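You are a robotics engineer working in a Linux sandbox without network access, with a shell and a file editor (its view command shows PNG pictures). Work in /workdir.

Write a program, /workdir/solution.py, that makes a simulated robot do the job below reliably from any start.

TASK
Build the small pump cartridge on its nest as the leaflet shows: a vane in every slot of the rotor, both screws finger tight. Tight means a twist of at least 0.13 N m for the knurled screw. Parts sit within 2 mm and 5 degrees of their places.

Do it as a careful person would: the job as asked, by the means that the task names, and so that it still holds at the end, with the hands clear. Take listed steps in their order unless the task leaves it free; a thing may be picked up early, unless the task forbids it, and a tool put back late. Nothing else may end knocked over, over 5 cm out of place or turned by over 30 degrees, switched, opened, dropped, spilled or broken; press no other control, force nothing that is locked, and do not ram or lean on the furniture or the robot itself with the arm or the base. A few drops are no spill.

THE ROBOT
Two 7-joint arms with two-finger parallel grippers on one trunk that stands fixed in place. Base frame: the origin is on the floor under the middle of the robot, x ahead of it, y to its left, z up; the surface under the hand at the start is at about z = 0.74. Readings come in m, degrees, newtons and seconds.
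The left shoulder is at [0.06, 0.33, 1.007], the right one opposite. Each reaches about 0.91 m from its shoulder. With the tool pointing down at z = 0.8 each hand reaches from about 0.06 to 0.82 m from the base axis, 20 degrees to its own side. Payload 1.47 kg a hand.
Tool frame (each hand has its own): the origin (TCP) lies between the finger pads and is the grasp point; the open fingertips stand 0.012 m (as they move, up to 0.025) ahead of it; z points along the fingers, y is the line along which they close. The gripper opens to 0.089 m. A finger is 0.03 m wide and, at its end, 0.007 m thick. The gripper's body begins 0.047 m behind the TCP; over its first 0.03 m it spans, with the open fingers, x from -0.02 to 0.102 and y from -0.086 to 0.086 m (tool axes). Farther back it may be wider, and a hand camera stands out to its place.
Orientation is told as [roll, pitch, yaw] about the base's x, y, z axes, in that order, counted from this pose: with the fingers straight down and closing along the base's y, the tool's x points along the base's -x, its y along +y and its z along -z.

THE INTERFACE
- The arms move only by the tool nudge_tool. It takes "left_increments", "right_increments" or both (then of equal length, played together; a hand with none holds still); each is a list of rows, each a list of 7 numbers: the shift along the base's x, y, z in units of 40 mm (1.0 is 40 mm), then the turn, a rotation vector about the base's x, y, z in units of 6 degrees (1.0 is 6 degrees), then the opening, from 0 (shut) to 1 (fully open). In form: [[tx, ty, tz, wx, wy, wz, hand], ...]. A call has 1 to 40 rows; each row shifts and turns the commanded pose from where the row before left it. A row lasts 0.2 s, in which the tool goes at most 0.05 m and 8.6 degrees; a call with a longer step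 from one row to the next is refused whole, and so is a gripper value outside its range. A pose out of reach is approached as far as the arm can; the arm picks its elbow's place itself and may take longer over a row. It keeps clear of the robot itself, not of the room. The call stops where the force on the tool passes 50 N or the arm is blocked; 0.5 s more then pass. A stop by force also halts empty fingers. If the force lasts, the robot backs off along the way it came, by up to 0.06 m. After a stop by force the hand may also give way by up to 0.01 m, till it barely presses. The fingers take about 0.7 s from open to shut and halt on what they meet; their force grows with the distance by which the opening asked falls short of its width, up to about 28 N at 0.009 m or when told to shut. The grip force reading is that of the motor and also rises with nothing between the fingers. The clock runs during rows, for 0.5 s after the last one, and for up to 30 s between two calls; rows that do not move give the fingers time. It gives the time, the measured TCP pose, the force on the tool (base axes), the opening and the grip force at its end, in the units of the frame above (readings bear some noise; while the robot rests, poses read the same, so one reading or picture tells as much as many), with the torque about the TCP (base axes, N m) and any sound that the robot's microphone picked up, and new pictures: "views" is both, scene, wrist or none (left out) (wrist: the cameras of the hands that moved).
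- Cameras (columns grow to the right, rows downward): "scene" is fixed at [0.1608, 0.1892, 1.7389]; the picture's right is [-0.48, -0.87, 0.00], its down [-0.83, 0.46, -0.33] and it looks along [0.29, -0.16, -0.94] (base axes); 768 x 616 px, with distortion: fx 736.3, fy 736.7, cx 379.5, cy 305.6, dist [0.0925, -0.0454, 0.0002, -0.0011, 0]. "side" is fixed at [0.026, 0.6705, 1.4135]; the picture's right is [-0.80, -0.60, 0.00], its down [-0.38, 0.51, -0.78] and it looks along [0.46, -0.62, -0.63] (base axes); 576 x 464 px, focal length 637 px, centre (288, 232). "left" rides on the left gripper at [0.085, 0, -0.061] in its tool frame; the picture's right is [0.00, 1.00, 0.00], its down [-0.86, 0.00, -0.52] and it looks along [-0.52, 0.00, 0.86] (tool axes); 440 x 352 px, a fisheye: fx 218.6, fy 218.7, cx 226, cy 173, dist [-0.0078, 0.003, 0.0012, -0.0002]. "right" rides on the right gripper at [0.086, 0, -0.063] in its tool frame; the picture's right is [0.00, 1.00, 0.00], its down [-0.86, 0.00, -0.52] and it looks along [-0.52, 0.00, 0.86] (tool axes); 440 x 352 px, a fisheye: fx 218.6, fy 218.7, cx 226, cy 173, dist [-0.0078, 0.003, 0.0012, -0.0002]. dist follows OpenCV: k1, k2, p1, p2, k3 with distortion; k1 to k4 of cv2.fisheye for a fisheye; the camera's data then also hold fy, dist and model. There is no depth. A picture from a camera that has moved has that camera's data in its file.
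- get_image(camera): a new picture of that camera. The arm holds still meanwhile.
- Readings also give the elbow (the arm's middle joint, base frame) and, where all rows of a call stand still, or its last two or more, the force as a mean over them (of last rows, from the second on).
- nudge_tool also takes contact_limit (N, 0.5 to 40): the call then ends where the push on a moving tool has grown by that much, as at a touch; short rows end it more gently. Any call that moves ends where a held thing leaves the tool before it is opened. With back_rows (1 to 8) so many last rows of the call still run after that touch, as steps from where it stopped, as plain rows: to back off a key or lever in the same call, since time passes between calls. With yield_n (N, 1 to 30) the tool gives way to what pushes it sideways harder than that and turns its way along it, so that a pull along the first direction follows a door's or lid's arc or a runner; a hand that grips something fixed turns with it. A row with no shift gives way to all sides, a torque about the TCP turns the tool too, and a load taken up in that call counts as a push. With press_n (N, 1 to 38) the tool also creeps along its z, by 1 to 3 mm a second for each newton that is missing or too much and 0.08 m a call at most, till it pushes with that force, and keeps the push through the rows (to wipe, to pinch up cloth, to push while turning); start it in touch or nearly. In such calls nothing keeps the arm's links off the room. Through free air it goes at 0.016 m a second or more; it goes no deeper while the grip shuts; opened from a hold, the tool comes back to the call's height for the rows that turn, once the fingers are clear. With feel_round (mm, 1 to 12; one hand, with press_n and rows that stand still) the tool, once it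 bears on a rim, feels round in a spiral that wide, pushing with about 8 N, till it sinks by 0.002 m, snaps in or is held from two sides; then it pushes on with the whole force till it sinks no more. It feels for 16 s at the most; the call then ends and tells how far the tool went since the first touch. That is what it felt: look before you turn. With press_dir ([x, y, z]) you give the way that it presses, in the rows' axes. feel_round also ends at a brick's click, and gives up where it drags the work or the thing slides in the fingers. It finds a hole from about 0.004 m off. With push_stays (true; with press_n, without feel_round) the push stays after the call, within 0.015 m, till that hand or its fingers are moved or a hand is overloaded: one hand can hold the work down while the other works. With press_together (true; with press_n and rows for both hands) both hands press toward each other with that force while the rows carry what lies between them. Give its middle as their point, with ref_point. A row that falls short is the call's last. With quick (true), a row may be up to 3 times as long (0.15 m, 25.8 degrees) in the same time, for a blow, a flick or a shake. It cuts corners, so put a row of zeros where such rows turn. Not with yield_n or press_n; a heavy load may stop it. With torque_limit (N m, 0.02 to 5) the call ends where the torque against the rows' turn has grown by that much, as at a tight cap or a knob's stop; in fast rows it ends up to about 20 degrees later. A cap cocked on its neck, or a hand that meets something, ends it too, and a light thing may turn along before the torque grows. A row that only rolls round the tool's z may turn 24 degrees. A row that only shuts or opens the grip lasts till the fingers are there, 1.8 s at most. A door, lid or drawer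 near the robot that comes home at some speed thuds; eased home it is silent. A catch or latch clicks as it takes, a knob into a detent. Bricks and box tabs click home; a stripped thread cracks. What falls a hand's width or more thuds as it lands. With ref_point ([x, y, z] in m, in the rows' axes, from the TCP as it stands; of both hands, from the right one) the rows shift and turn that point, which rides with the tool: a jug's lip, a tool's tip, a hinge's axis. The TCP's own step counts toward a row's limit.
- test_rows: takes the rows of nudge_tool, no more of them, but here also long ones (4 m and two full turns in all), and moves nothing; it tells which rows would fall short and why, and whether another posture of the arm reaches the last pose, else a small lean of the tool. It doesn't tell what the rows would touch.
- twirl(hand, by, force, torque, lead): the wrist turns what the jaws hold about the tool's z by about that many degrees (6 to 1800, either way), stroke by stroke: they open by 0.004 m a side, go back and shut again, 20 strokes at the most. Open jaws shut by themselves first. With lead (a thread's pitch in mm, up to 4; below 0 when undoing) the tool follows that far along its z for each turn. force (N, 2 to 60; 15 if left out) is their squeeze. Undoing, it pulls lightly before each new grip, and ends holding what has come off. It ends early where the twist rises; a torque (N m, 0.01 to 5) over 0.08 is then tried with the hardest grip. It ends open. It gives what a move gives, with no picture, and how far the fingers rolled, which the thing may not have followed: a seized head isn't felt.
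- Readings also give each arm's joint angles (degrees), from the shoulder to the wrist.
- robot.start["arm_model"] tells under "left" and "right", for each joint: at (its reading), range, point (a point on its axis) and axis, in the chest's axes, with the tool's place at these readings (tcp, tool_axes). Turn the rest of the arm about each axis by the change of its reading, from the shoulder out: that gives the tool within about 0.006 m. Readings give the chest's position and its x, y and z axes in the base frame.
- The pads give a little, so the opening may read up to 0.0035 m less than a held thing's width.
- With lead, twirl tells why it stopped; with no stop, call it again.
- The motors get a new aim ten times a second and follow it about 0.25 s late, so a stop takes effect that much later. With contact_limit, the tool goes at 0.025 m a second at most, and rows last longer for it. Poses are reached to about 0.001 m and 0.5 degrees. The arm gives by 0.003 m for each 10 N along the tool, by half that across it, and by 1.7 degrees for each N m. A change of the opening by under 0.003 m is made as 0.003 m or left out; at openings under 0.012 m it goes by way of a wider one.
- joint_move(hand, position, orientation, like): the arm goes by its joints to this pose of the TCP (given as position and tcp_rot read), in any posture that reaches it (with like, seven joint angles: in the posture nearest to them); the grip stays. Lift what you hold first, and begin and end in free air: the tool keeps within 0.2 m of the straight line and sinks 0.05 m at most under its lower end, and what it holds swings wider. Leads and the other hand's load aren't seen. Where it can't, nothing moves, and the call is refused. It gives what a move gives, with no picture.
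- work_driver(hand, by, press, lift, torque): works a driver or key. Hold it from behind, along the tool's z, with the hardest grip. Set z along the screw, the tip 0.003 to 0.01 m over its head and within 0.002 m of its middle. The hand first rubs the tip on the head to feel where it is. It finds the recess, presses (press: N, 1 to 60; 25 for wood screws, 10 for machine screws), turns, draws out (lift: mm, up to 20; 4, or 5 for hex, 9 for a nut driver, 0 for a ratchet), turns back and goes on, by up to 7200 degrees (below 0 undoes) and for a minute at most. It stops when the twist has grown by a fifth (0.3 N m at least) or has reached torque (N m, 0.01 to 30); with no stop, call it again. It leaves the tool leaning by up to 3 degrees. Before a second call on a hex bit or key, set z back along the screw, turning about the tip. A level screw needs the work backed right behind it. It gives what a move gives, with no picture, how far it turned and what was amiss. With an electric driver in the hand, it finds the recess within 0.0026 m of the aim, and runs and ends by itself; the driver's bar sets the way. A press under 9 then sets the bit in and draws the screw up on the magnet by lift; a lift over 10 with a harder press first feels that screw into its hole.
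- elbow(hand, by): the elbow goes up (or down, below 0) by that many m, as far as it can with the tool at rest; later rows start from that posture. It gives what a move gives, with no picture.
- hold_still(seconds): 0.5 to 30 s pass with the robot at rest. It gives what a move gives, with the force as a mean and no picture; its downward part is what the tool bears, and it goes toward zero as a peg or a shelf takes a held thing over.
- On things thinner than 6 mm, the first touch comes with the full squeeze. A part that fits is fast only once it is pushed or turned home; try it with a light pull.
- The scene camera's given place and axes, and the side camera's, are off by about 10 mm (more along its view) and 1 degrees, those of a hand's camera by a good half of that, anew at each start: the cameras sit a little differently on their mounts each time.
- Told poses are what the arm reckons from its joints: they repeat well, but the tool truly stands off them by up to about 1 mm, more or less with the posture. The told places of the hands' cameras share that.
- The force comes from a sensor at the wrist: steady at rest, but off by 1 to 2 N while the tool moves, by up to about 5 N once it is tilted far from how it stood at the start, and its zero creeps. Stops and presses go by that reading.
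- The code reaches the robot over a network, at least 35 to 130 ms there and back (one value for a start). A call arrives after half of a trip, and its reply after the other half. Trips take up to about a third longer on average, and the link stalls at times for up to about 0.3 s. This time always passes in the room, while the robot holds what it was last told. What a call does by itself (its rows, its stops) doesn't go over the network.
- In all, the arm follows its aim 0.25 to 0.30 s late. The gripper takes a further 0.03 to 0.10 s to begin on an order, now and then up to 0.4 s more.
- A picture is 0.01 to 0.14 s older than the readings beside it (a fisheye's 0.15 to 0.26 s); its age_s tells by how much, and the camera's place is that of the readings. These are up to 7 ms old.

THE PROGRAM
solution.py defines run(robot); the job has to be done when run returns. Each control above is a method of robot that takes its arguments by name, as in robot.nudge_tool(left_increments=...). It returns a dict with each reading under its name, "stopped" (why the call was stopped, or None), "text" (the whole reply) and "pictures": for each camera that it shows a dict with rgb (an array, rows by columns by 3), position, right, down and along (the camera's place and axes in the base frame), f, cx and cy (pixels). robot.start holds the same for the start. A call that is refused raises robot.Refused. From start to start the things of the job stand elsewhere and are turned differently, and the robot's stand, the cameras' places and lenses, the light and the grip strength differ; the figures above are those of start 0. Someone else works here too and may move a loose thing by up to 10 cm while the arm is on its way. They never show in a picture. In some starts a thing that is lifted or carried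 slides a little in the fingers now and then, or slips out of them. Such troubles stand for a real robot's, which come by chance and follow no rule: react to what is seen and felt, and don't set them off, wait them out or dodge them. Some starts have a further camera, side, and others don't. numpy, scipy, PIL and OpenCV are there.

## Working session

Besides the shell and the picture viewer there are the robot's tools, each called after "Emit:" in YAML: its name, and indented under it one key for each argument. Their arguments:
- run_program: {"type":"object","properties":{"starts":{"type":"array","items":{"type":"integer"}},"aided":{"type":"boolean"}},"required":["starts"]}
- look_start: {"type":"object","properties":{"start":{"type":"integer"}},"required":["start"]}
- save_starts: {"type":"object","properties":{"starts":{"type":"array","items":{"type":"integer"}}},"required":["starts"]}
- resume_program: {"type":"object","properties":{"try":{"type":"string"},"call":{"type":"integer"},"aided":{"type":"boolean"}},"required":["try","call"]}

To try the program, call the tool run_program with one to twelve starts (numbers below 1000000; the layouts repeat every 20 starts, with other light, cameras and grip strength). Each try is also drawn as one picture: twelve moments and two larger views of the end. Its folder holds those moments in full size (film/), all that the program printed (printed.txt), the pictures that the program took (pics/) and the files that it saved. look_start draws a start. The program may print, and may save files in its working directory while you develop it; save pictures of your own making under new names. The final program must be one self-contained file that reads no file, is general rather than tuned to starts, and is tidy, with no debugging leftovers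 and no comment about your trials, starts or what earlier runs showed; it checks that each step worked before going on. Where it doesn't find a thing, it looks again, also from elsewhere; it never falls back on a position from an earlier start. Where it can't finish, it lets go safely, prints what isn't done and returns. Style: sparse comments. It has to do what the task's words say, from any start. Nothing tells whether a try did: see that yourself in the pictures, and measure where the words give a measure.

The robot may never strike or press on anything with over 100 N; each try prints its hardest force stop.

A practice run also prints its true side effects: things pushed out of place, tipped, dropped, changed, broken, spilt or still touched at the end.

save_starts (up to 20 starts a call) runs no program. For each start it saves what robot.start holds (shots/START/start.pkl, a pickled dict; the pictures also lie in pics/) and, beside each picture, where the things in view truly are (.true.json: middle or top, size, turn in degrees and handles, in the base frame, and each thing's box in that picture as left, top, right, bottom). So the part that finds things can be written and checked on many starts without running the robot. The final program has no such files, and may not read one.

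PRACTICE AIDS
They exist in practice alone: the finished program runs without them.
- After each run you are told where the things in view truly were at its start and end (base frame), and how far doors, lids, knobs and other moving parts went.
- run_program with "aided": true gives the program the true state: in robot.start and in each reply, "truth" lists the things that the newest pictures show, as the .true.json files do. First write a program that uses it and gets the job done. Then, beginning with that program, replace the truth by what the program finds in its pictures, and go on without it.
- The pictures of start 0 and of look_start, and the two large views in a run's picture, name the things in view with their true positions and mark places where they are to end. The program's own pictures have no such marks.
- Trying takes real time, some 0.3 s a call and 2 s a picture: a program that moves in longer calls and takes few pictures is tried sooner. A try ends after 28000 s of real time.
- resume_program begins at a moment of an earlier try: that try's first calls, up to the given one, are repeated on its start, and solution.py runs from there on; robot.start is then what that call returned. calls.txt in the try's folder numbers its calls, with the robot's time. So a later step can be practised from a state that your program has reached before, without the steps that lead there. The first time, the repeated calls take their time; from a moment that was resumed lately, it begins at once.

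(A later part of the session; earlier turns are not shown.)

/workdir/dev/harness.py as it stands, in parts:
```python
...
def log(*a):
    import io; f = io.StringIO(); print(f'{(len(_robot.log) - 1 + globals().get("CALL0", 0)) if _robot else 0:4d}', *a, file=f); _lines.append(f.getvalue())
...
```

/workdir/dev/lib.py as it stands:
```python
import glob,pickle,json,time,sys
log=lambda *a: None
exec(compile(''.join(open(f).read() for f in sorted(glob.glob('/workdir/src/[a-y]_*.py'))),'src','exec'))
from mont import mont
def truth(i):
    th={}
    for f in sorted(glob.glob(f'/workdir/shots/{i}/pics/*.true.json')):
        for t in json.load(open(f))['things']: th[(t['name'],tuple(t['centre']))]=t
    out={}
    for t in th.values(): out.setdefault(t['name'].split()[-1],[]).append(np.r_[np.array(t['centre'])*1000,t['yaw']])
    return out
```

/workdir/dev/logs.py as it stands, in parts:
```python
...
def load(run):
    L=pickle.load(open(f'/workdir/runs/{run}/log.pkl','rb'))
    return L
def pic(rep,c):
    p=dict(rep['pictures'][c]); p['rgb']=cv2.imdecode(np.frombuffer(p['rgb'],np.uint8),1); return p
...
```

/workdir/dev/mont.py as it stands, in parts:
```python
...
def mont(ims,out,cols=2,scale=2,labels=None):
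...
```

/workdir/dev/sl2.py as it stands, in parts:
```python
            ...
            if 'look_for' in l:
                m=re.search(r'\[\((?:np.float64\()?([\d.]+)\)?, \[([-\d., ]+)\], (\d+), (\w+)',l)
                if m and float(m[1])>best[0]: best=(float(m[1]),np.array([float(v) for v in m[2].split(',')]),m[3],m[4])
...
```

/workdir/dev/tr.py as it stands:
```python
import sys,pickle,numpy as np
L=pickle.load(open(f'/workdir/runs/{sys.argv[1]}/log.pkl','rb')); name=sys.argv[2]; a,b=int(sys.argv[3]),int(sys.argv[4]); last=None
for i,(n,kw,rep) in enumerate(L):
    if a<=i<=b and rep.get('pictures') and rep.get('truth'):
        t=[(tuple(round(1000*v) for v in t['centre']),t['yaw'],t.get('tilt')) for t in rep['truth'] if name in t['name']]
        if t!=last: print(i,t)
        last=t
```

```bash
cd /workdir; sed -n '/# drop/,$p' runs/023_start13/log.txt | sed 's/np.float64//g' | grep -v "locate\|measure\|push\|truth" | cut -c1-200 | sed -n 1,150p
```

```text
  45 # drop plate 0 [459.  87.  46.]
  45 TROUBLE the plate slipped out (test)
  46 # hunt plate t 116.6
  54 look_for [458.73  87.12] [(0.72, [445.0, 117.0, 11.0], 0, False), (0.65, [445.0, 117.0, 10.0], 0, False), (0.65, [445.0, 117.0, 10.0], 0, False)]
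  54 found [([0.445, 0.118, 0.75], 125.0, 0)]
  54 # advance plate t None
  54 plan plate ('left', 4.9, 'w', 83, 'lean', 0, 0, 'room', 20.0, 8.7, 'wind', 104, 77, 'nest', [500.0, -1.0])
  60 grip 83.7 [0.6 0.4 0.4] [-1.06 -0.55 -0.79  0.1  -0.1   0.07]
  62 held plate 0.66 [ 0.    0.1  -0.05  0.01  0.34 -0.12] y 0.1
  64 held plate 0.71 [ 0.   -0.01  0.08 -0.15 -0.18 -0.22] y 0.06
  68 over [-0.47 -0.01 47.23  0.01] [-0.2  0.1 -4.8]
  70 down 0 [-0.37  0.19  3.13  0.01] [ 0.2  0.4 -4.7]
  72 seated [-0.37  0.09  0.43  0.01] [-0.2  0.2 -4.4]
  75 # advance dowel t None
  77 swing left [-56. -25.  -1. 136.  -0.  69. -56.] 1.1
  78 swing right [  6.   3.   8. 120.  -0.  57.   0.] 0.6
  80 plan dowel ('right', 4.2, 'w', 6, 'lean', 0, 0, 'room', 18.6, 12.4, 'wind', 248, 229, 'plate', [464.0, -1.0])
  85 grip 6.0 [ 0.6 -0.5  0.1] [-0.31 -0.08 -0.33  0.2  -0.   -0.22]
  92 gauge -0.20065542911129342
  98 over [ 0.56 -0.06 10.3   0.14] [ 0.6 -0.2 -0.1]
 100 down 0 [-0.28 -0.18  2.5   0.14] [ 0.1  0.9 -0.4]
 101 seated [-0.3   0.04 -0.1   0.14] [ 0.2 -0.3  0.5]
 104 # advance dowel t None
 104 plan dowel ('right', 5.2, 'w', 6, 'lean', 0, 0, 'room', 14.5, 12.7, 'wind', 263, 214, 'plate', [535.0, -1.0])
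 109 grip 6.0 [ 0.1 -0.5  0.3] [ 1.08 -0.58 -0.23 -0.1   0.1   0.12]
 116 gauge -0.10071041988646812
 121 over [-0.07 -0.47 11.9  -0.1 ] [ 0.3 -0.5 -0.4]
 123 down 0 [-0.07  0.34  7.4  -0.1 ] [-2.5 -2.5  6.7]
 130 gauge -0.09819678931535236
 132 over [ 0.1   0.1  10.8   0.12] [ 0.  -0.4 -0.4]
 134 down 1 [-0.08  0.21  6.8   0.12] [-2.9 -2.6  7.7]
 135 felt [ 0.94  0.73 -0.48  0.13] [-0.1 -0.7  0.8]
 136 seated [ 1.03  0.84 -0.58  0.13] [-1.  -1.4  3.5]
 139 # advance ring t None
 139 plan ring ('right', 23.3, 'w', 83, 'lean', 6, 6, 'room', 3.1, 6.8, 'wind', 21, 66, 'nest', [500.0, -0.0])
 147 grip 84.0 [ 0.6 -1.6  0.2] [ 0.85 -0.25 -1.04  0.    0.    0.04]
 149 held ring 0.65 [-0.    0.12 -0.13 -0.03  0.32 -1.37] y 0.12
 151 held ring 0.63 [ 0.    0.02 -0.39 -0.02  0.3   1.65] y 0.13
 155 over [ 0.48 -0.05 46.27  0.21] [ 0.7 -0.6 -5.3]
 157 down 0 [-0.4  -0.65  1.77  0.22] [ 0.5 -0.4 -5.1]
 163 seated [-0.04  0.17 -0.63  0.2 ] [ 0.4 -0.3 -4.8]
 166 # advance rotor t None
 166 plan rotor ('right', 6.9, 'w', 53, 'lean', 0, 0, 'room', 14.4, 6.0, 'wind', 224, 217, 'nest', [500.0, -0.0])
 171 grip 53.1 [ 0.4 -0.1 -0.3] [-0.98 -0.35 -0.05  0.1  -0.1   0.03]
 173 held rotor 0.83 [ 0.    0.11 -0.23  0.04 -0.6  -0.1 ] y 0.12
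 175 held rotor 0.76 [ 0.   -0.09 -0.06 -0.01  0.4  -0.3 ] y 0.03
 177 over [-0.21  0.36 25.91 -0.16] [ 0.1  0.  -3. ]
 180 down 0 [ 0.58  0.13 13.21 -0.26] [ 0.7 -2.3 -1.7]
 180 seated [ 0.58  0.13 13.21 -0.26] [ 0.7 -2.3 -1.7]
 184 # advance vane t None
 186 plan vane ('right', 10.4, 'w', 4, 'lean', 0, 0, 'room', 7.3, 5.2, 'wind', 179, 92, 'rotor', [487.0, 16.0])
 191 grip 3.6 [ 0.5 -0.8  0. ] [-0.47 -0.13 -0.42  0.    0.   -0.09]
 199 over [ 0.44  0.02 26.8  -0.26] [ 0.5 -0.2 -0.5]
 201 down 0 [ 0.26  0.28 14.6   0.24] [ 0.1 -0.2  0.1]
 202 turned 2.2342809534217594 [ 0.6 -0.6 -0.1]
 202 seated [ 0.02  0.3  14.4  -0.46] [ 0.6 -0.6 -0.1]
 205 # advance vane t 416.7
 205 plan vane ('right', 10.5, 'w', 4, 'lean', 0, 0, 'room', 7.3, 5.2, 'wind', 184, 268, 'rotor', [512.0, -18.0])
 210 grip 3.6 [ 0.2 -0.3  0.2] [ 0.12  0.33 -0.32 -0.2   0.1   0.17]
 212 TROUBLE the vane slipped out of the fingers
 213 # hunt vane t 433.9
 221 look_for [ 466.24 -103.46] [(0.52, [429.0, -154.0, 20.0], 86, False), (0.45, [429.0, -154.0, 20.0], 92, False), (0.41, [429.0, -155.0, 18.0], 90, False)]
 231 look_for [ 429.03 -154.38] [(0.51, [428.0, -155.0, 20.0], 91, False), (0.45, [428.0, -154.0, 18.0], 90, False), (0.43, [429.0, -155.0, 20.0], 87, False)]
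 231 found [([0.429, -0.155, 0.758], -36.0, 90)]
 231 # advance vane t None
 231 plan vane ('left', 13.6, 'w', 4, 'lean', 62, 27, 'room', 4.3, 10.6, 'wind', 241, 230, None, [444.0, 185.0])
 233 swing right [-55. -25.  -1. 136.  -1.  69. -56.] 0.3
 234 swing left [116.  34. -53. 111. -53.  44. 117.] 0.4
 236 spot 0.26 1.2 [ 0.29  0.06 -0.  ]
 239 floor False -1.4676198346711544 [-0.6  0.5  1.4]
 240 grip 3.9 [-0.7  0.   1.1] [-0.29  0.09 -0.34 -0.16  0.15  0.19]
 245 over [-1.08  0.46  0.93  0.05] [0.8 0.3 0.1]
 247 down 0 [-1.13  0.37  1.93  0.05] [0.9 0.1 0. ]
 250 seated [-0.54  0.38  0.93  0.05] [0.4 0.  0.4]
 252 # hunt vane t 531.9
 256 swing left [ 20. -10.   1. 134.   0.  56.  46.] 0.3
 262 look_for [443.51 185.11] [((0.76), [468.0, 207.0, 2.0], 90, False), ((0.76), [468.0, 207.0, 2.0], 90, False), ((0.7), [468.0, 207.0, 2.0], 86, False)]
 262 found [([0.467, 0.208, 0.742], 139.0, 90)]
 262 # advance vane t None
 262 plan vane ('left', 24.2, 'w', 11, 'lean', 63, 27, 'room', 1.8, 11.6, 'wind', 248, 251, None, [444.0, 230.0])
 265 spot 0.66 0.4 [-0.63 -0.32  0.  ]
 268 floor False -0.12418456487796448 [-1.1 -0.1  0.9]
 269 grip 10.8 [-1.   0.2  0.7] [ 0.36 -0.51  0.93 -0.28  0.   -0.06]
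 271 # drop vane 5 [459. 224.  46.]
 271 TROUBLE the vane slipped out (test)
 272 # hunt vane t 582.4
 280 look_for [453.7  218.67] [((0.82), [460.0, 142.0, 2.0], 90, False), ((0.81), [460.0, 142.0, 2.0], 90, False), ((0.81), [460.0, 142.0, 2.0], 90, False)]
 280 found [([0.46, 0.143, 0.742], 110.0, 90)]
 280 # advance vane t None
 280 plan vane ('left', 26.5, 'w', 11, 'lean', 0, 0, 'room', 3.0, 6.0, 'wind', 45, 90, None, [439.0, 174.0])
 282 spot 0.6 -0.1 [0.25 0.29 0.  ]
 285 TROUBLE the fingers met something at the vane
 285 # hunt vane t 619.3
 293 look_for [460.49 142.45] [((0.71), [460.0, 142.0, 2.0], 90, False), ((0.71), [460.0, 142.0, 2.0], 90, False), ((0.71), [460.0, 142.0, 2.0], 90, False)]
 293 found [([0.46, 0.143, 0.742], 110.0, 90)]
 293 # advance vane t None
 293 plan vane ('left', 26.9, 'w', 11, 'lean', 0, 0, 'room', 3.0, 6.0, 'wind', 45, 91, None, [448.0, 196.0])
 296 spot 0.52 0.6 [0.76 0.08 0.  ]
 299 floor False -0.19890460647206964 [-0.2  0.2  0.4]
 300 grip 11.1 [0.4 0.  0.4] [ 0.43 -1.15  0.   -0.2   0.1   0.24]
 312 over [-0.58 -2.88  0.18  0.3 ] [-0.4  1.3  5.9]
 314 down 0 [-0.72 -2.88  0.2   0.1 ] [-0.3  0.6  9.3]
 314 seated [-0.72 -2.88  0.2   0.1 ] [-0.3  0.6  9.3]
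 316 # hunt vane t 689.0
 324 look_for [443.51 185.11] [((0.65), [417.0, 247.0, 5.0], 90, False), ((0.65), [418.0, 247.0, 5.0], 90, False), ((0.65), [418.0, 247.0, 5.0], 90, False)]
 324 found [([0.417, 0.247, 0.745], 38.0, 90)]
 324 # advance vane t None
 324 plan vane ('left', 9.6, 'w', 4, 'lean', 0, 0, 'room', 19.2, 20.0, 'wind', 52, 90, None, [448.0, 196.0])
 326 spot 0.6 -1.2 [ 0.55  0.4  -0.  ]
 329 grip 3.6 [-0.2  0.3  0. ] [ 0.26 -0.7  -0.39  0.   -0.1   0.06]
 335 over [ 6.61 -0.31 -0.01 -0.2 ] [-0.2 -0.2  0.2]
 337 down 0 [ 6.8  -0.95 -0.17 -0.1 ] [-2.1  0.9  6.5]
 339 seated [ 6.69  0.14 -0.19 -0.1 ] [0.1 0.2 0.6]
 341 # hunt vane t 747.7
 349 look_for [443.51 185.11] [((0.53), [430.0, 216.0, 5.0], 90, False), ((0.52), [430.0, 216.0, 5.0], 90, False), ((0.52), [430.0, 216.0, 5.0], 90, False)]
 359 look_for [429.82 215.86] [((0.52), [430.0, 216.0, 5.0], 90, False), ((0.51), [430.0, 216.0, 5.0], 90, False), ((0.51), [430.0, 216.0, 5.0], 90, False)]
 369 look_for [458.7  171.82] [((0.44), [459.0, 172.0, 2.0], 90, False), ((0.44), [459.0, 172.0, 2.0], 90, False), ((0.42), [459.0, 172.0, 2.0], 90, False)]
 379 look_for [446.53 193.95] [((0.51), [459.0, 172.0, 2.0], 90, False), ((0.51), [459.0, 172.0, 2.0], 90, False), ((0.51), [459.0, 172.0, 2.0], 90, False)]
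 379 found [([0.429, 0.216, 0.745], -118.0, 90)]
 379 # advance vane t None
 379 plan vane ('left', 10.4, 'w', 4, 'lean', 0, 0, 'room', 20.0, 20.0, 'wind', 39, 90, None, [448.0, 196.0])
 381 spot 0.52 0.2 [0.43 0.65 0.  ]
 384 grip 3.6 [-0.1  0.1  0.7] [ 0.52 -0.1  -0.02 -0.   -0.2  -0.09]
 387 STOP short ((3.9795194791250323), (0.33557040309966146)) [ 32.5   8.3 -11.6 141.    3.3  30.7 -92.8]
 389 swing left [ 20.  -9.   1. 133.   0.  56. -90.] 0.4
 394 over [ 7.5  -0.84  0.49  0.1 ] [0.  0.  0.3]
 396 down 0 [ 7.58 -1.13  0.47  0.3 ] [-1.9  0.1  8.4]
 398 seated [ 7.6  -0.99  0.33  0.1 ] [-0.2 -0.2 -0.1]
 400 # hunt vane t 873.7
 408 look_for [443.51 185.11] [((0.46), [459.0, 172.0, 2.0], 90, False), ((0.46), [459.0, 172.0, 2.0], 90, False), ((0.44), [459.0, 172.0, 2.0], 90, False)]
 418 look_for [458.74 171.77] [((0.5), [459.0, 172.0, 2.0], 90, False), ((0.49), [459.0, 172.0, 2.0], 90, False), ((0.49), [459.0, 172.0, 2.0], 90, False)]
 428 look_for [430.41 201.64] [((0.6), [459.0, 172.0, 2.0], 90, False), ((0.6), [459.0, 172.0, 2.0], 90, False), ((0.54), [459.0, 172.0, 2.0], 90, False)]
 438 swing left [ -16.   11.   23.  111.   -5.   59. -147.] 0.4
 440 look_for [559.79 277.97] [((0.15), [559.0, 279.0, 14.0], 90, False), ((0.14), [559.0, 287.0, 14.0], 90, False), ((0.14), [561.0, 305.0, 37.0], 5, False)]
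 440 found [([0.459, 0.172, 0.742], 36.0, 90)]
 440 # advance vane t None
 440 plan vane ('left', 26.3, 'w', 11, 'lean', 0, 0, 'room', 3.0, 6.0, 'wind', 148, 164, None, [453.0, 178.0])
 442 spot 0.32 -0.1 [-0.4   0.27 -0.  ]
 446 TROUBLE the fingers met something at the vane
 446 # hunt vane t 981.2
 454 look_for [458.77 171.74] [((0.44), [559.0, 278.0, 14.0], 90, False), ((0.44), [559.0, 278.0, 14.0], 90, False), ((0.41), [431.0, 202.0, 2.0], 90, False)]
 464 look_for [558.58 278.16] [((0.22), [559.0, 279.0, 14.0], 90, False), ((0.14), [560.0, 280.0, 14.0], 90, False), ((0.14), [555.0, 298.0, 32.0], 88, False)]
 468 swing left [ 24. -13.  -6. 137.  -2.  56. -80.] 0.3
 476 look_for [430.56 201.76] [((0.58), [459.0, 172.0, 2.0], 90, False), ((0.58), [459.0, 172.0, 2.0], 90, False), ((0.58), [459.0, 172.0, 2.0], 90, False)]
 486 look_for [458.78 171.58] [((0.47), [430.0, 202.0, 2.0], 91, False), ((0.47), [430.0, 202.0, 2.0], 90, False), ((0.47), [459.0, 172.0, 2.0], 90, False)]
 486 found [([0.459, 0.172, 0.742], 36.0, 90)]
 486 # advance vane t None
 486 plan vane ('left', 26.7, 'w', 11, 'lean', 0, 0, 'room', 3.0, 6.0, 'wind', 147, 164, None, [434.0, 192.0])
 488 spot 0.4 0.2 [-0.21  0.37 -0.  ]
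 494 TROUBLE the fingers met something at the vane
```

```bash
cd /workdir; awk '$1>=280 && $1<=340' runs/023_start13/log.txt | sed 's/np.float64//g' | grep -v "locate" | cut -c1-200; cat > dev/calls.py <<'P'
import sys,pickle,numpy as np
np.set_printoptions(suppress=True, linewidth=200, precision=1)
L=pickle.load(open(f'/workdir/runs/{sys.argv[1]}/log.pkl','rb'))
for i in range(int(sys.argv[2]),int(sys.argv[3])+1):
    n,kw,r=L[i]
    if n=='get_image': print(i,n); continue
    s='left' if 'left_increments' in kw or kw.get('hand')=='left' else 'right'
    rows=np.array(kw.get(s+'_increments',[[0]*7]))
    print(i,n[:5],s[0],len(rows),40*rows[:,:3].sum(0),{k:v for k,v in kw.items() if 'incre' not in k and k in('contact_limit','press_n')},'p',1000*np.array(r[s+'_position']),'r',r[s+'_tcp_rot'],'F',r[s+'_wrist_force'],'w',round(1000*r[s+'_gripper_width'],1),'j',np.array(r[s+'_joint angles']).round().astype(int).tolist(),(r.get('stopped') or '')[:30])
P
python3 dev/calls.py 023_start13 280 316
```

```text
 280 look_for [453.7  218.67] [((0.82), [460.0, 142.0, 2.0], 90, False), ((0.81), [460.0, 142.0, 2.0], 90, False), ((0.81), [460.0, 142.0, 2.0], 90, False)]
 280 found [([0.46, 0.143, 0.742], 110.0, 90)]
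 280 # advance vane t None
 280 plan vane ('left', 26.5, 'w', 11, 'lean', 0, 0, 'room', 3.0, 6.0, 'wind', 45, 90, None, [439.0, 174.0])
 282 spot 0.6 -0.1 [0.25 0.29 0.  ]
 284    push [ 0.04 -1.08  2.6 ] [ 0.1 -0.3  1.9] [-0.01  0.02  0.02]
 285    push [-0.27 -0.44  1.9 ] [ 0.  -0.6  0.4] [ 0.03 -0.01  0.02]
 285 TROUBLE the fingers met something at the vane
 285 # hunt vane t 619.3
 293 look_for [460.49 142.45] [((0.71), [460.0, 142.0, 2.0], 90, False), ((0.71), [460.0, 142.0, 2.0], 90, False), ((0.71), [460.0, 142.0, 2.0], 90, False)]
 293 found [([0.46, 0.143, 0.742], 110.0, 90)]
 293 # advance vane t None
 293 plan vane ('left', 26.9, 'w', 11, 'lean', 0, 0, 'room', 3.0, 6.0, 'wind', 45, 91, None, [448.0, 196.0])
 296 spot 0.52 0.6 [0.76 0.08 0.  ]
 299 floor False -0.19890460647206964 [-0.2  0.2  0.4]
 300 grip 11.1 [0.4 0.  0.4] [ 0.43 -1.15  0.   -0.2   0.1   0.24]
 305    push [ 2.28 -0.39 10.3 ] [-2.3  0.  -2.6] [0.   0.   0.01]
 306    push [ 2.26 -0.29  4.6 ] [-3.1 -0.3 -3.9] [ 0.01 -0.01  0.02]
 312 over [-0.58 -2.88  0.18  0.3 ] [-0.4  1.3  5.9]
 314 down 0 [-0.72 -2.88  0.2   0.1 ] [-0.3  0.6  9.3]
 314 seated [-0.72 -2.88  0.2   0.1 ] [-0.3  0.6  9.3]
 316 truth [('vane', [0.446, 0.195, 0.742], 8.0, 90)]
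 316 # hunt vane t 689.0
 324 look_for [443.51 185.11] [((0.65), [417.0, 247.0, 5.0], 90, False), ((0.65), [418.0, 247.0, 5.0], 90, False), ((0.65), [418.0, 247.0, 5.0], 90, False)]
 324 found [([0.417, 0.247, 0.745], 38.0, 90)]
 324 # advance vane t None
 324 plan vane ('left', 9.6, 'w', 4, 'lean', 0, 0, 'room', 19.2, 20.0, 'wind', 52, 90, None, [448.0, 196.0])
 326 spot 0.6 -1.2 [ 0.55  0.4  -0.  ]
 329 grip 3.6 [-0.2  0.3  0. ] [ 0.26 -0.7  -0.39  0.   -0.1   0.06]
 333    push [ 0.72 -0.08  4.57] [-0.3  0.  -0.1] [ 0.   -0.02  0.04]
 334    push [ 0.96 -0.28  4.57] [-0.3  0.1  0.4] [0.   0.   0.04]
 335    push [ 1.1  -0.29  4.57] [-0.3 -0.1  0. ] [ 0.01 -0.03  0.04]
 335 over [ 6.61 -0.31 -0.01 -0.2 ] [-0.2 -0.2  0.2]
 337 down 0 [ 6.8  -0.95 -0.17 -0.1 ] [-2.1  0.9  6.5]
 338    push [ 1.32 -0.78  8.67] [ 2.3 -0.5 -6. ] [-0.05  0.03  0.02]
 339    push [0.35 0.08 8.67] [ 2.2 -0.7 -5.9] [-0.01  0.03  0.02]
 339 seated [ 6.69  0.14 -0.19 -0.1 ] [0.1 0.2 0.6]
280 get_image
281 nudge l 9 [ -2.  -81.3 -71.5] {} p [459.5 141.9 793.7] r [0.2, -0.1, 20.3] F [0.0, -0.1, 0.3] w 20.7 j [34, 12, -9, 134, 3, 34, -137] 
282 get_image
283 nudge l 4 [  0.4   0.3 -20. ] {} p [460.  141.9 773.6] r [-0.3, 0.1, 19.8] F [-0.1, 0.5, 0.0] w 20.7 j [34, 15, -8, 135, 5, 30, -139] 
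284 nudge l 5 [ 0.1  0.1 -7.7] {'contact_limit': 4} p [460.6 141.4 768.4] r [-0.2, 0.1, 19.8] F [0.0, 0.2, 1.9] w 20.7 j [33, 16, -8, 135, 5, 30, -139] stopped in row 5 (left hand): 
285 nudge l 3 [ 0.1  0.  -2.7] {'contact_limit': 4} p [460.3 142.  767.7] r [-0.2, 0.1, 19.8] F [-0.1, -0.1, 0.4] w 20.7 j [33, 16, -8, 135, 5, 29, -139] stopped in row 3 (left hand): 
286 nudge l 8 [ 9.4  3.4 97.3] {} p [469.5 146.  865. ] r [0.0, -0.2, 19.8] F [0.0, 0.1, 0.2] w 88.8 j [33, 4, -8, 130, 1, 46, -136] 
287 get_image
288 nudge l 17 [-12.7   6.    0. ] {} p [456.8 151.3 865.4] r [-0.1, 0.2, 109.6] F [0.1, 0.3, 0.0] w 88.8 j [34, 2, -9, 133, 0, 45, -46] 
289 get_image
290 nudge l 17 [ -5.9 -12.7  -0.1] {} p [450.7 138.5 864.9] r [-0.1, 0.2, -160.1] F [0.4, 0.2, 0.1] w 88.8 j [34, 2, -8, 133, 0, 45, 46] 
291 get_image
292 nudge l 17 [12.9 -5.9  0. ] {} p [463.6 132.9 865.5] r [-0.1, 0.0, -70.2] F [-0.1, -0.2, -0.1] w 88.8 j [35, 4, -9, 130, 1, 46, 135] 
293 get_image
294 nudge l 39 [ -7.6   7.8 -71.6] {} p [457.  139.7 795.1] r [0.2, -0.1, 20.2] F [0.3, 0.0, 0.1] w 20.7 j [20, 12, 6, 135, -2, 34, -132] 
295 nudge l 4 [-0.2  0.2 -0.3] {} p [457.  139.7 795.2] r [0.2, -0.1, 20.2] F [0.2, 0.1, 0.2] w 20.7 j [20, 12, 6, 135, -2, 34, -132] 
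296 get_image
297 nudge l 4 [  0.8   0.  -20. ] {} p [457.8 139.6 774.3] r [0.2, -0.1, 20.2] F [0.1, -0.1, 0.4] w 20.7 j [20, 15, 6, 135, -3, 31, -132] 
298 nudge l 5 [-0.2  0.2 -7.9] {'contact_limit': 4} p [458.3 139.9 766.4] r [-0.2, 0.1, 20.7] F [0.1, 0.1, 0.3] w 20.7 j [19, 16, 6, 135, -3, 29, -132] 
299 nudge l 5 [ 0.  0. -4.] {'contact_limit': 2.5} p [457.9 139.8 765.6] r [-0.2, 0.1, 20.7] F [-0.2, 0.2, 0.4] w 20.7 j [19, 16, 6, 135, -3, 29, -132] stopped in row 5 (left hand): 
300 nudge l 3 [0. 0. 0.] {} p [457.8 139.9 765.6] r [-0.2, 0.1, 20.7] F [0.4, 0.0, 0.4] w 11.1 j [19, 16, 6, 135, -3, 29, -132] 
301 nudge l 5 [ 0.  0. 12.] {} p [457.9 140.  777.6] r [-0.2, 0.1, 20.7] F [0.1, 0.0, -0.2] w 11.1 j [19, 14, 6, 135, -3, 31, -132] 
302 nudge l 13 [-15.   41.    2.2] {} p [444.4 180.8 780.8] r [-0.2, 0.2, 69.4] F [1.6, -0.1, 3.3] w 11.1 j [19, 9, 2, 141, 0, 29, -89] 
303 nudge l 4 [-2.2  0.9 -1. ] {} p [443.1 182.2 780.9] r [0.1, -0.1, 69.1] F [3.0, 0.2, 3.9] w 11.1 j [19, 9, 2, 141, -1, 30, -89] 
304 get_image
305 nudge l 6 [ -0.4  -0.3 -12.6] {'contact_limit': 4} p [444.5 181.3 778.1] r [-0.2, 0.0, 69.1] F [0.7, 0.2, 1.3] w 10.8 j [19, 10, 2, 141, -1, 29, -89] stopped in row 4 (left hand): 
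306 nudge l 5 [ -0.6  -0.2 -10.3] {'contact_limit': 4} p [444.2 181.4 772.4] r [-0.1, 0.0, 69.1] F [-0.1, -0.1, 0.0] w 10.8 j [19, 11, 2, 141, -1, 28, -89] stopped in row 5 (left hand): 
307 nudge l 3 [-0.7 -0.1 -4.6] {'contact_limit': 4} p [443.9 180.5 769.1] r [-0.2, 0.0, 69.1] F [0.3, -0.2, 1.1] w 10.8 j [19, 11, 2, 141, -1, 27, -89] 
308 nudge l 2 [-0.4  0.8  0. ] {} p [443.2 181.1 768.9] r [-0.2, 0.0, 69.1] F [1.2, -0.8, 2.0] w 10.8 j [19, 11, 2, 142, -1, 27, -89] 
309 nudge l 2 [-2.2  1.4 -0.7] {} p [441.  182.9 768.9] r [-0.2, 0.0, 69.1] F [1.5, -0.1, 2.7] w 10.8 j [19, 11, 2, 142, -1, 27, -89] 
310 nudge l 2 [ 1.2 -1.3  0. ] {} p [441.1 182.7 768.8] r [0.4, 0.1, 69.6] F [-1.4, 0.7, 4.6] w 10.8 j [19, 11, 2, 142, -1, 28, -89] 
311 nudge l 2 [ 1.  -0.9 -0.9] {} p [442.7 181.5 768.7] r [0.3, 0.0, 69.7] F [-1.3, 1.5, 6.2] w 10.8 j [19, 11, 2, 141, -1, 28, -89] 
312 nudge l 2 [-0.5  0.3  0.2] {} p [442.6 181.4 768.7] r [-0.3, 0.2, 69.3] F [-0.4, 1.3, 5.9] w 10.8 j [19, 11, 2, 142, -1, 27, -89] 
313 nudge l 4 [-0.2  0.3 -2.5] {'contact_limit': 9} p [442.8 181.3 768.7] r [-0.1, 0.2, 69.3] F [0.0, 0.9, 8.8] w 10.8 j [19, 11, 2, 142, 0, 27, -89] 
314 nudge l 1 [0. 0. 0.] {'contact_limit': 8} p [442.8 181.3 768.7] r [-0.1, 0.2, 69.3] F [-0.3, 0.6, 9.3] w 10.8 j [19, 11, 2, 142, -1, 27, -89] 
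315 nudge l 3 [0. 0. 0.] {} p [442.7 181.4 770. ] r [-0.2, 0.2, 69.3] F [2.2, -0.3, 2.4] w 20.7 j [19, 11, 2, 142, -1, 27, -89] 
316 nudge l 7 [ 0.   0.  23.6] {} p [442.  181.7 788.2] r [-0.1, 0.2, 69.3] F [0.1, -0.1, 0.0] w 21.3 j [19, 8, 2, 142, 0, 30, -89] 
```

```bash
cd /workdir; python3 - <<'P'
import pickle,numpy as np,glob
L=pickle.load(open('runs/023_start13/log.pkl','rb'))
m=L[0][2]['arm_model']['left']
for k,v in m.items(): print(k,np.array(v).round(3).tolist())
print(L[303][2]['text'][:1500])
# forces in free air vs j4
out=[]
for d in sorted(glob.glob('runs/02[23]_*')):
    L=pickle.load(open(d+'/log.pkl','rb'))
    for i,(n,kw,r) in enumerate(L):
        if n!='nudge_tool': continue
        s='left' if 'left_increments' in kw else 'right'
        j=r[s+'_joint angles']; out.append((j[3],j[5],j[1],np.linalg.norm(r[s+'_wrist_force'][:2]),r[s+'_position'][2]))
out=np.array(out)
for lo in range(120,146,2):
    k=(out[:,0]>=lo)&(out[:,0]<lo+2)
    if k.any(): print(lo,k.sum(),np.percentile(out[k,3],[50,90,99]).round(1),out[k,4].min())
P
ls runs/023_start13/film | head -30
```

```text
at [60.72, -20.79, -21.43, 115.99, -7.51, 83.47, -138.65]
range [[-175.0, 175.0], [-116.0, 118.0], [-175.0, 175.0], [-3.0, 181.0], [-175.0, 175.0], [-95.0, 178.0], [-175.0, 175.0]]
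point [[0.06, 0.33, 0.0], [0.06, 0.33, 0.0], [0.009, 0.421, 0.274], [0.048, 0.39, 0.291], [0.317, 0.167, 0.329], [0.317, 0.167, 0.329], [0.374, 0.117, 0.232]]
axis [[0.0, 0.0, -1.0], [0.872, 0.489, 0.0], [0.174, -0.31, -0.935], [0.645, 0.753, -0.13], [-0.745, 0.657, 0.113], [0.662, 0.75, 0.0], [-0.001, 0.0, 1.0]]
00_0s.png
01_80s.png
02_209s.png
03_329s.png
04_658s.png
05_1010s.png
06_1403s.png
07_1935s.png
08_2658s.png
09_3107s.png
10_3629s.png
11_4028s.pngTraceback (most recent call last):
  File "<stdin>", line 4, in <module>
numpy._core._exceptions._UFuncOutputCastingError: Cannot cast ufunc 'multiply' output from dtype('float64') to dtype('bool') with casting rule 'same_kind'
```

```bash
cd /workdir; python3 - <<'P'
import pickle,numpy as np,glob
L=pickle.load(open('runs/023_start13/log.pkl','rb'))
print(L[303][2]['text'][:1500])
out=[]
for d in sorted(glob.glob('runs/02[23]_*')):
    L=pickle.load(open(d+'/log.pkl','rb'))
    for i,(n,kw,r) in enumerate(L):
        if n!='nudge_tool': continue
        s='left' if 'left_increments' in kw else 'right'
        j=r[s+'_joint angles']; out.append((j[3],j[5],j[1],np.linalg.norm(r[s+'_wrist_force'][:2]),r[s+'_position'][2]))
out=np.array(out)
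for lo in range(120,156,2):
    k=(out[:,0]>=lo)&(out[:,0]<lo+2)
    if k.any(): print(lo,k.sum(),np.percentile(out[k,3],[50,90,99]).round(1),out[k,4].min())
P
cd dev; python3 - <<'P'
from logs import *
L=load('023_start13')
ims=[np.ascontiguousarray(pic(L[j][2],L[j][1]['camera'])['rgb'][...,::-1]) for j in (296,304,326,332) if L[j][0]=='get_image']
ims+= [cv2.resize(cv2.imread(f'/workdir/runs/023_start13/film/{n}'),(440,352)) for n in ('04_658s.png','05_1010s.png','06_1403s.png')]
mont(ims,'/workdir/v/a.png',4,1.0,['']*len(ims))
P
```

```text
time: 672.2
left_position: [0.4431, 0.1822, 0.7809]
left_tcp_rot: [0.1, -0.1, 69.1]
left_wrist_force: [3.0, 0.2, 3.9]
left_mean force: [2.97, 0.15, 3.75]
left_wrist_torque: [-0.01, 0.05, 0.05]
left_gripper_width: 0.0111
left_gripper_force: 23.1
left_joint angles: [19.1, 9.3, 1.9, 141.3, -0.8, 29.5, -89.2]
left_elbow: [0.1528, 0.2959, 1.2879]
right_position: [0.2506, -0.6199, 0.9998]
right_tcp_rot: [0.2, 0.1, 179.9]
right_wrist_force: [0.7, -0.4, -0.4]
right_mean force: [0.75, -0.47, -0.34]
right_wrist_torque: [0.06, 0.1, -0.01]
right_gripper_width: 0.0888
right_gripper_force: 0.0
right_joint angles: [-55.1, -25.3, -1.4, 135.9, -0.7, 69.2, -56.0]
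right_elbow: [0.0139, -0.2671, 1.2939]
left joints allow a turn about the tool's z of: [90.0, -310.0]
chest position: [0.0002, 0.0001, 1.0067]
chest axes: [[1.0, 0.0, 0.0], [0.0, 1.0, 0.0], [0.0, 0.0, 1.0]]
120 199 [0.4 1.  3.1] 0.76
122 181 [0.4 1.3 1.6] 0.758
124 99 [0.4 1.1 4. ] 0.764
126 131 [0.6 1.2 1.5] 0.7648
128 85 [0.5 1.1 1.4] 0.774
130 128 [0.7 1.3 1.6] 0.7575
132 123 [0.4 1.1 1.4] 0.7572
134 186 [0.5 1.1 1.6] 0.7571
136 156 [0.5 1.3 2.3] 0.7575
138 150 [0.5 2.3 2.5] 0.7568
140 170 [0.4 1.1 2.4] 0.7576
142 121 [0.5 0.9 1.1] 0.7689
144 100 [0.6 0.9 1.1] 0.7691
146 69 [0.4 0.8 1. ] 0.7652
148 28 [0.7 1.2 1.3] 0.7794
150 42 [0.4 0.8 0.9] 0.7659
152 16 [0.5 0.8 0.9] 0.78
154 26 [0.5 0.8 1.1] 0.7575
```

View /workdir/v/a.png

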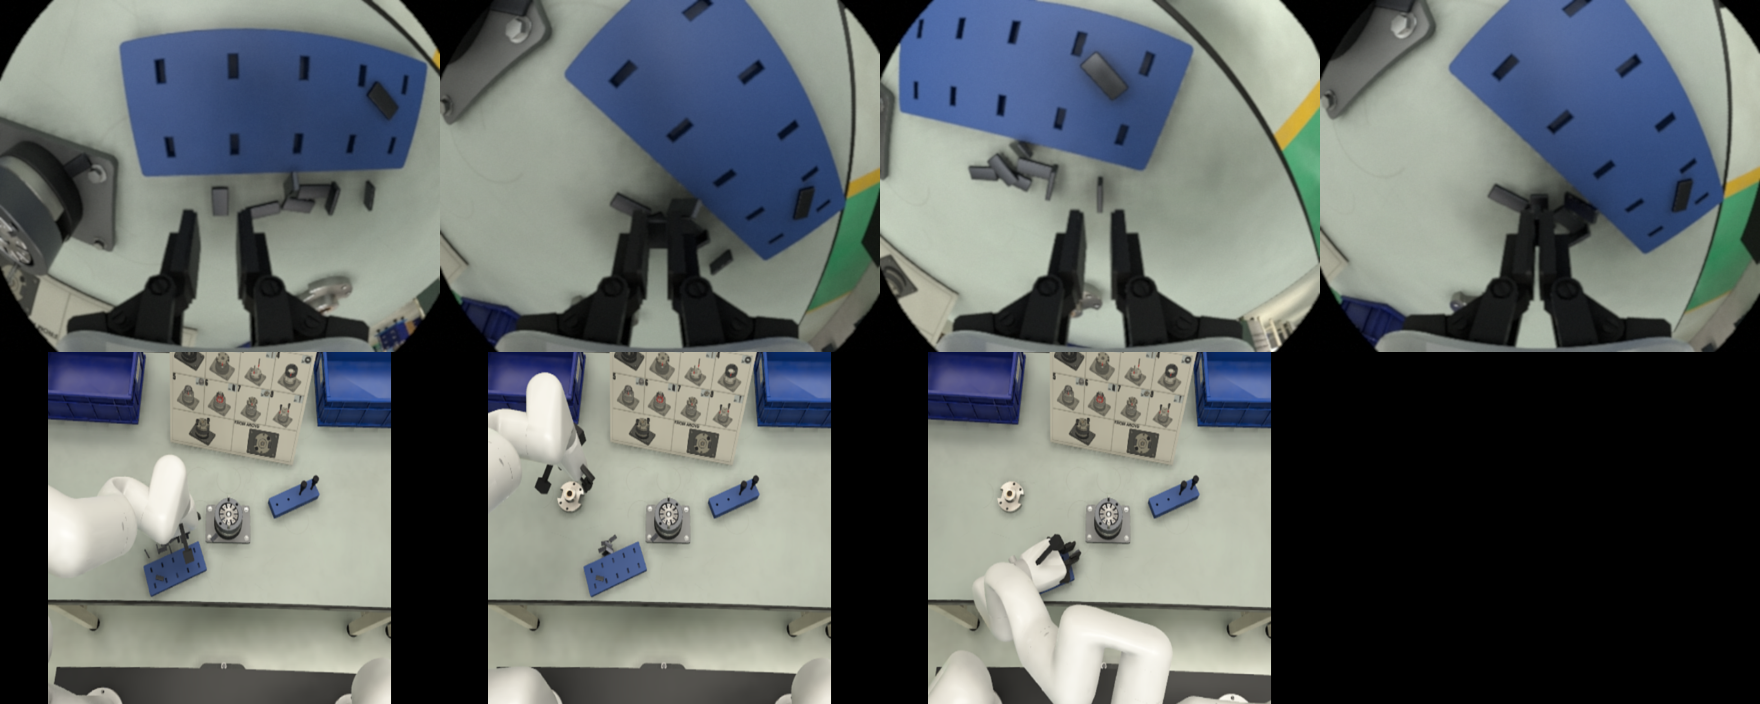

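```bash
cd /workdir; python3 dev/calls.py 023_start13 231 256 | cut -c1-220; cd dev; python3 - <<'P'
from logs import *
L=load('023_start13')
js=[j for j in (215,217,219,221,225,236,243,244,245,254,256,258) if L[j][0]=='get_image']
ims=[np.ascontiguousarray(pic(L[j][2],L[j][1]['camera'])['rgb'][...,::-1]) for j in js]
mont(ims,'/workdir/v/a.png',4,1.0,[str(j) for j in js])
P
cd ..; python3 dev/tr.py 023_start13 vane 205 262 | cut -c1-420
```

```text
231 get_image
232 nudge r 4 [ 0.  0. 65.] {} p [ 434.  -145.8  930.3] r [0.0, 0.0, 55.5] F [0.6, -0.2, -0.2] w 88.8 j [-3, -9, 28, 132, 5, 56, 147] 
233 joint r 1 [0 0 0] {} p [ 250.3 -619.9  999.7] r [0.1, 0.1, 179.9] F [0.8, -0.5, 0.5] w 88.8 j [-55, -25, -1, 136, -1, 69, -56] 
234 joint l 1 [0 0 0] {} p [ 408.3 -156.9  929.6] r [0.2, 62.2, -173.6] F [-0.5, 0.4, 0.7] w 88.8 j [116, 34, -53, 111, -53, 44, 117] 
235 nudge l 9 [   0.1   -0.2 -114.6] {} p [ 408.5 -157.4  814.7] r [-0.7, 61.8, -174.2] F [-0.7, 0.2, 0.8] w 14.1 j [110, 48, -47, 109, -52, 37, 127] 
236 get_image
237 nudge l 4 [ -0.1   0.2 -19.8] {} p [ 408.2 -157.   795.2] r [0.3, 62.2, -173.4] F [-0.6, 0.5, 0.8] w 14.1 j [110, 51, -47, 109, -52, 35, 130] 
238 nudge l 9 [  0.1  -0.  -15.5] {'contact_limit': 4} p [ 408.8 -157.1  779.7] r [0.3, 62.2, -173.4] F [-0.5, 0.4, 0.8] w 14.1 j [109, 53, -46, 108, -52, 35, 131] 
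239 nudge l 5 [ 0.  0. -4.] {'contact_limit': 2.5} p [ 408.8 -157.2  778.1] r [0.3, 62.2, -173.4] F [-0.6, 0.5, 1.4] w 14.1 j [109, 54, -46, 108, -52, 35, 131] stopped in row 5 (left hand): 
240 nudge l 3 [0. 0. 0.] {} p [ 408.8 -157.1  778.2] r [0.2, 62.2, -173.3] F [-0.7, 0.0, 1.1] w 3.9 j [109, 54, -46, 108, -52, 35, 131] 
241 nudge l 5 [ 0.  0. 12.] {} p [ 408.4 -157.4  790.2] r [0.3, 62.1, -173.4] F [-1.0, 0.6, -1.1] w 3.6 j [110, 52, -46, 108, -52, 35, 130] 
242 nudge l 21 [ 51.9 352.4  -4.1] {} p [462.1 195.8 788.1] r [0.3, -26.9, -148.8] F [1.2, 0.7, 2.7] w 3.6 j [47, 29, -40, 118, 38, 68, 15] 
243 nudge l 4 [-1.8 -0.5 -2.1] {} p [459.1 194.6 784.2] r [-0.4, -26.9, -148.5] F [0.8, 0.1, -0.3] w 3.6 j [47, 29, -40, 118, 37, 68, 16] 
244 get_image
245 nudge l 5 [  0.6   0.3 -11.1] {'contact_limit': 4} p [459.1 195.  773. ] r [-0.3, -26.7, -148.5] F [0.8, 0.3, 0.1] w 3.6 j [47, 30, -39, 118, 38, 67, 15] stopped in row 5 (left hand): 
246 nudge l 3 [ 0. -0.  1.] {'contact_limit': 9} p [459.1 194.9 774.1] r [-0.3, -26.7, -148.5] F [0.7, 0.4, 0.0] w 3.6 j [47, 30, -39, 118, 38, 67, 15] 
247 nudge l 1 [0. 0. 0.] {'contact_limit': 8} p [459.1 194.9 774. ] r [-0.3, -26.7, -148.5] F [0.9, 0.1, 0.0] w 3.6 j [47, 30, -39, 118, 38, 67, 15] 
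248 nudge l 5 [ 0.  0. -5.] {'contact_limit': 5} p [459.4 195.2 773. ] r [-0.3, -26.7, -148.5] F [0.4, 0.1, 0.6] w 3.6 j [47, 30, -39, 118, 38, 67, 15] stopped in row 5 (left hand): 
249 nudge l 4 [-0.1  0.  -3. ] {'contact_limit': 5} p [459.4 195.2 773. ] r [-0.3, -26.7, -148.5] F [0.7, 0.1, 0.5] w 3.6 j [46, 30, -39, 118, 38, 67, 15] stopped in row 4 (left hand): 
250 nudge l 3 [-0.1  0.  -2.9] {'contact_limit': 5} p [459.6 195.2 773. ] r [-0.3, -26.7, -148.5] F [0.4, 0.0, 0.4] w 3.6 j [46, 30, -39, 118, 38, 67, 15] stopped in row 3 (left hand): 
251 nudge l 3 [0. 0. 0.] {} p [459.6 195.3 772.9] r [-0.3, -26.7, -148.5] F [0.6, 0.2, 0.1] w 14.1 j [46, 30, -39, 118, 38, 67, 15] 
252 nudge l 9 [ 0.   0.  44.8] {} p [459.9 195.2 817.6] r [-0.3, -26.7, -148.5] F [0.6, 0.3, 0.1] w 14.1 j [48, 24, -41, 118, 34, 71, 19] 
253 nudge l 17 [-12.5 -19.3  47.3] {} p [447.8 175.1 865.2] r [-0.1, -0.1, -65.9] F [-0.1, 0.0, 0.2] w 88.8 j [78, -2, -57, 137, -3, 45, 138] 
254 get_image
255 nudge l 4 [ 0.  0. 65.] {} p [447.2 175.4 929.8] r [-0.1, -0.1, -65.9] F [-0.1, -0.2, 0.3] w 88.8 j [78, -13, -54, 131, -12, 57, 146] 
256 joint l 1 [0 0 0] {} p [434.1 181.1 930. ] r [0.1, -0.1, -155.7] F [-0.3, 0.6, 0.4] w 88.8 j [20, -10, 1, 134, 0, 56, 46] 
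207 [((390, -92, 757), 17.0, 0), ((400, -124, 757), 17.0, 0), ((410, -157, 757), 17.0, 0), ((421, -189, 757), 17.0, 0), ((487, 17, 792), 127.0, 0), ((428, -80, 757), 17.0, 0), ((439, -112, 757), 17.0, 0), ((449, -145, 757), 17.0, 0), ((459, -177, 757), 17.0, 0), ((469, -210, 757), 17.0, 0)]
215 [((390, -92, 757), 17.0, 0), ((400, -124, 757), 17.0, 0), ((411, -156, 757), 17.0, 0), ((429, -155, 758), -36.0, 90), ((487, 17, 792), 127.0, 0), ((428, -80, 757), 17.0, 0), ((439, -112, 757), 17.0, 0), ((449, -145, 757), 17.0, 0), ((459, -177, 757), 17.0, 0), ((469, -210, 757), 17.0, 0)]
244 [((339, 211, 765), -55.0, 83), ((468, 207, 742), 139.0, 90), ((443, 186, 784), -149.0, 126), ((442, 185, 763), 31.0, 1), ((487, 17, 792), 127.0, 0), ((417, 247, 745), 38.0, 90), ((430, 215, 745), -158.0, 90), ((428, 176, 751), -157.0, 127), ((455, 153, 745), -135.0, 90), ((461, 42, 750), -138.0, 90)]
254 [((356, 202, 755), -11.0, 90), ((467, 208, 742), 139.0, 90), ((442, 185, 769), 106.0, 90), ((443, 186, 752), 31.0, 0), ((487, 17, 792), 127.0, 0), ((417, 247, 745), 38.0, 90), ((430, 215, 745), -158.0, 90), ((427, 176, 752), -157.0, 131), ((455, 153, 745), -135.0, 90), ((461, 42, 750), -138.0, 90)]
```

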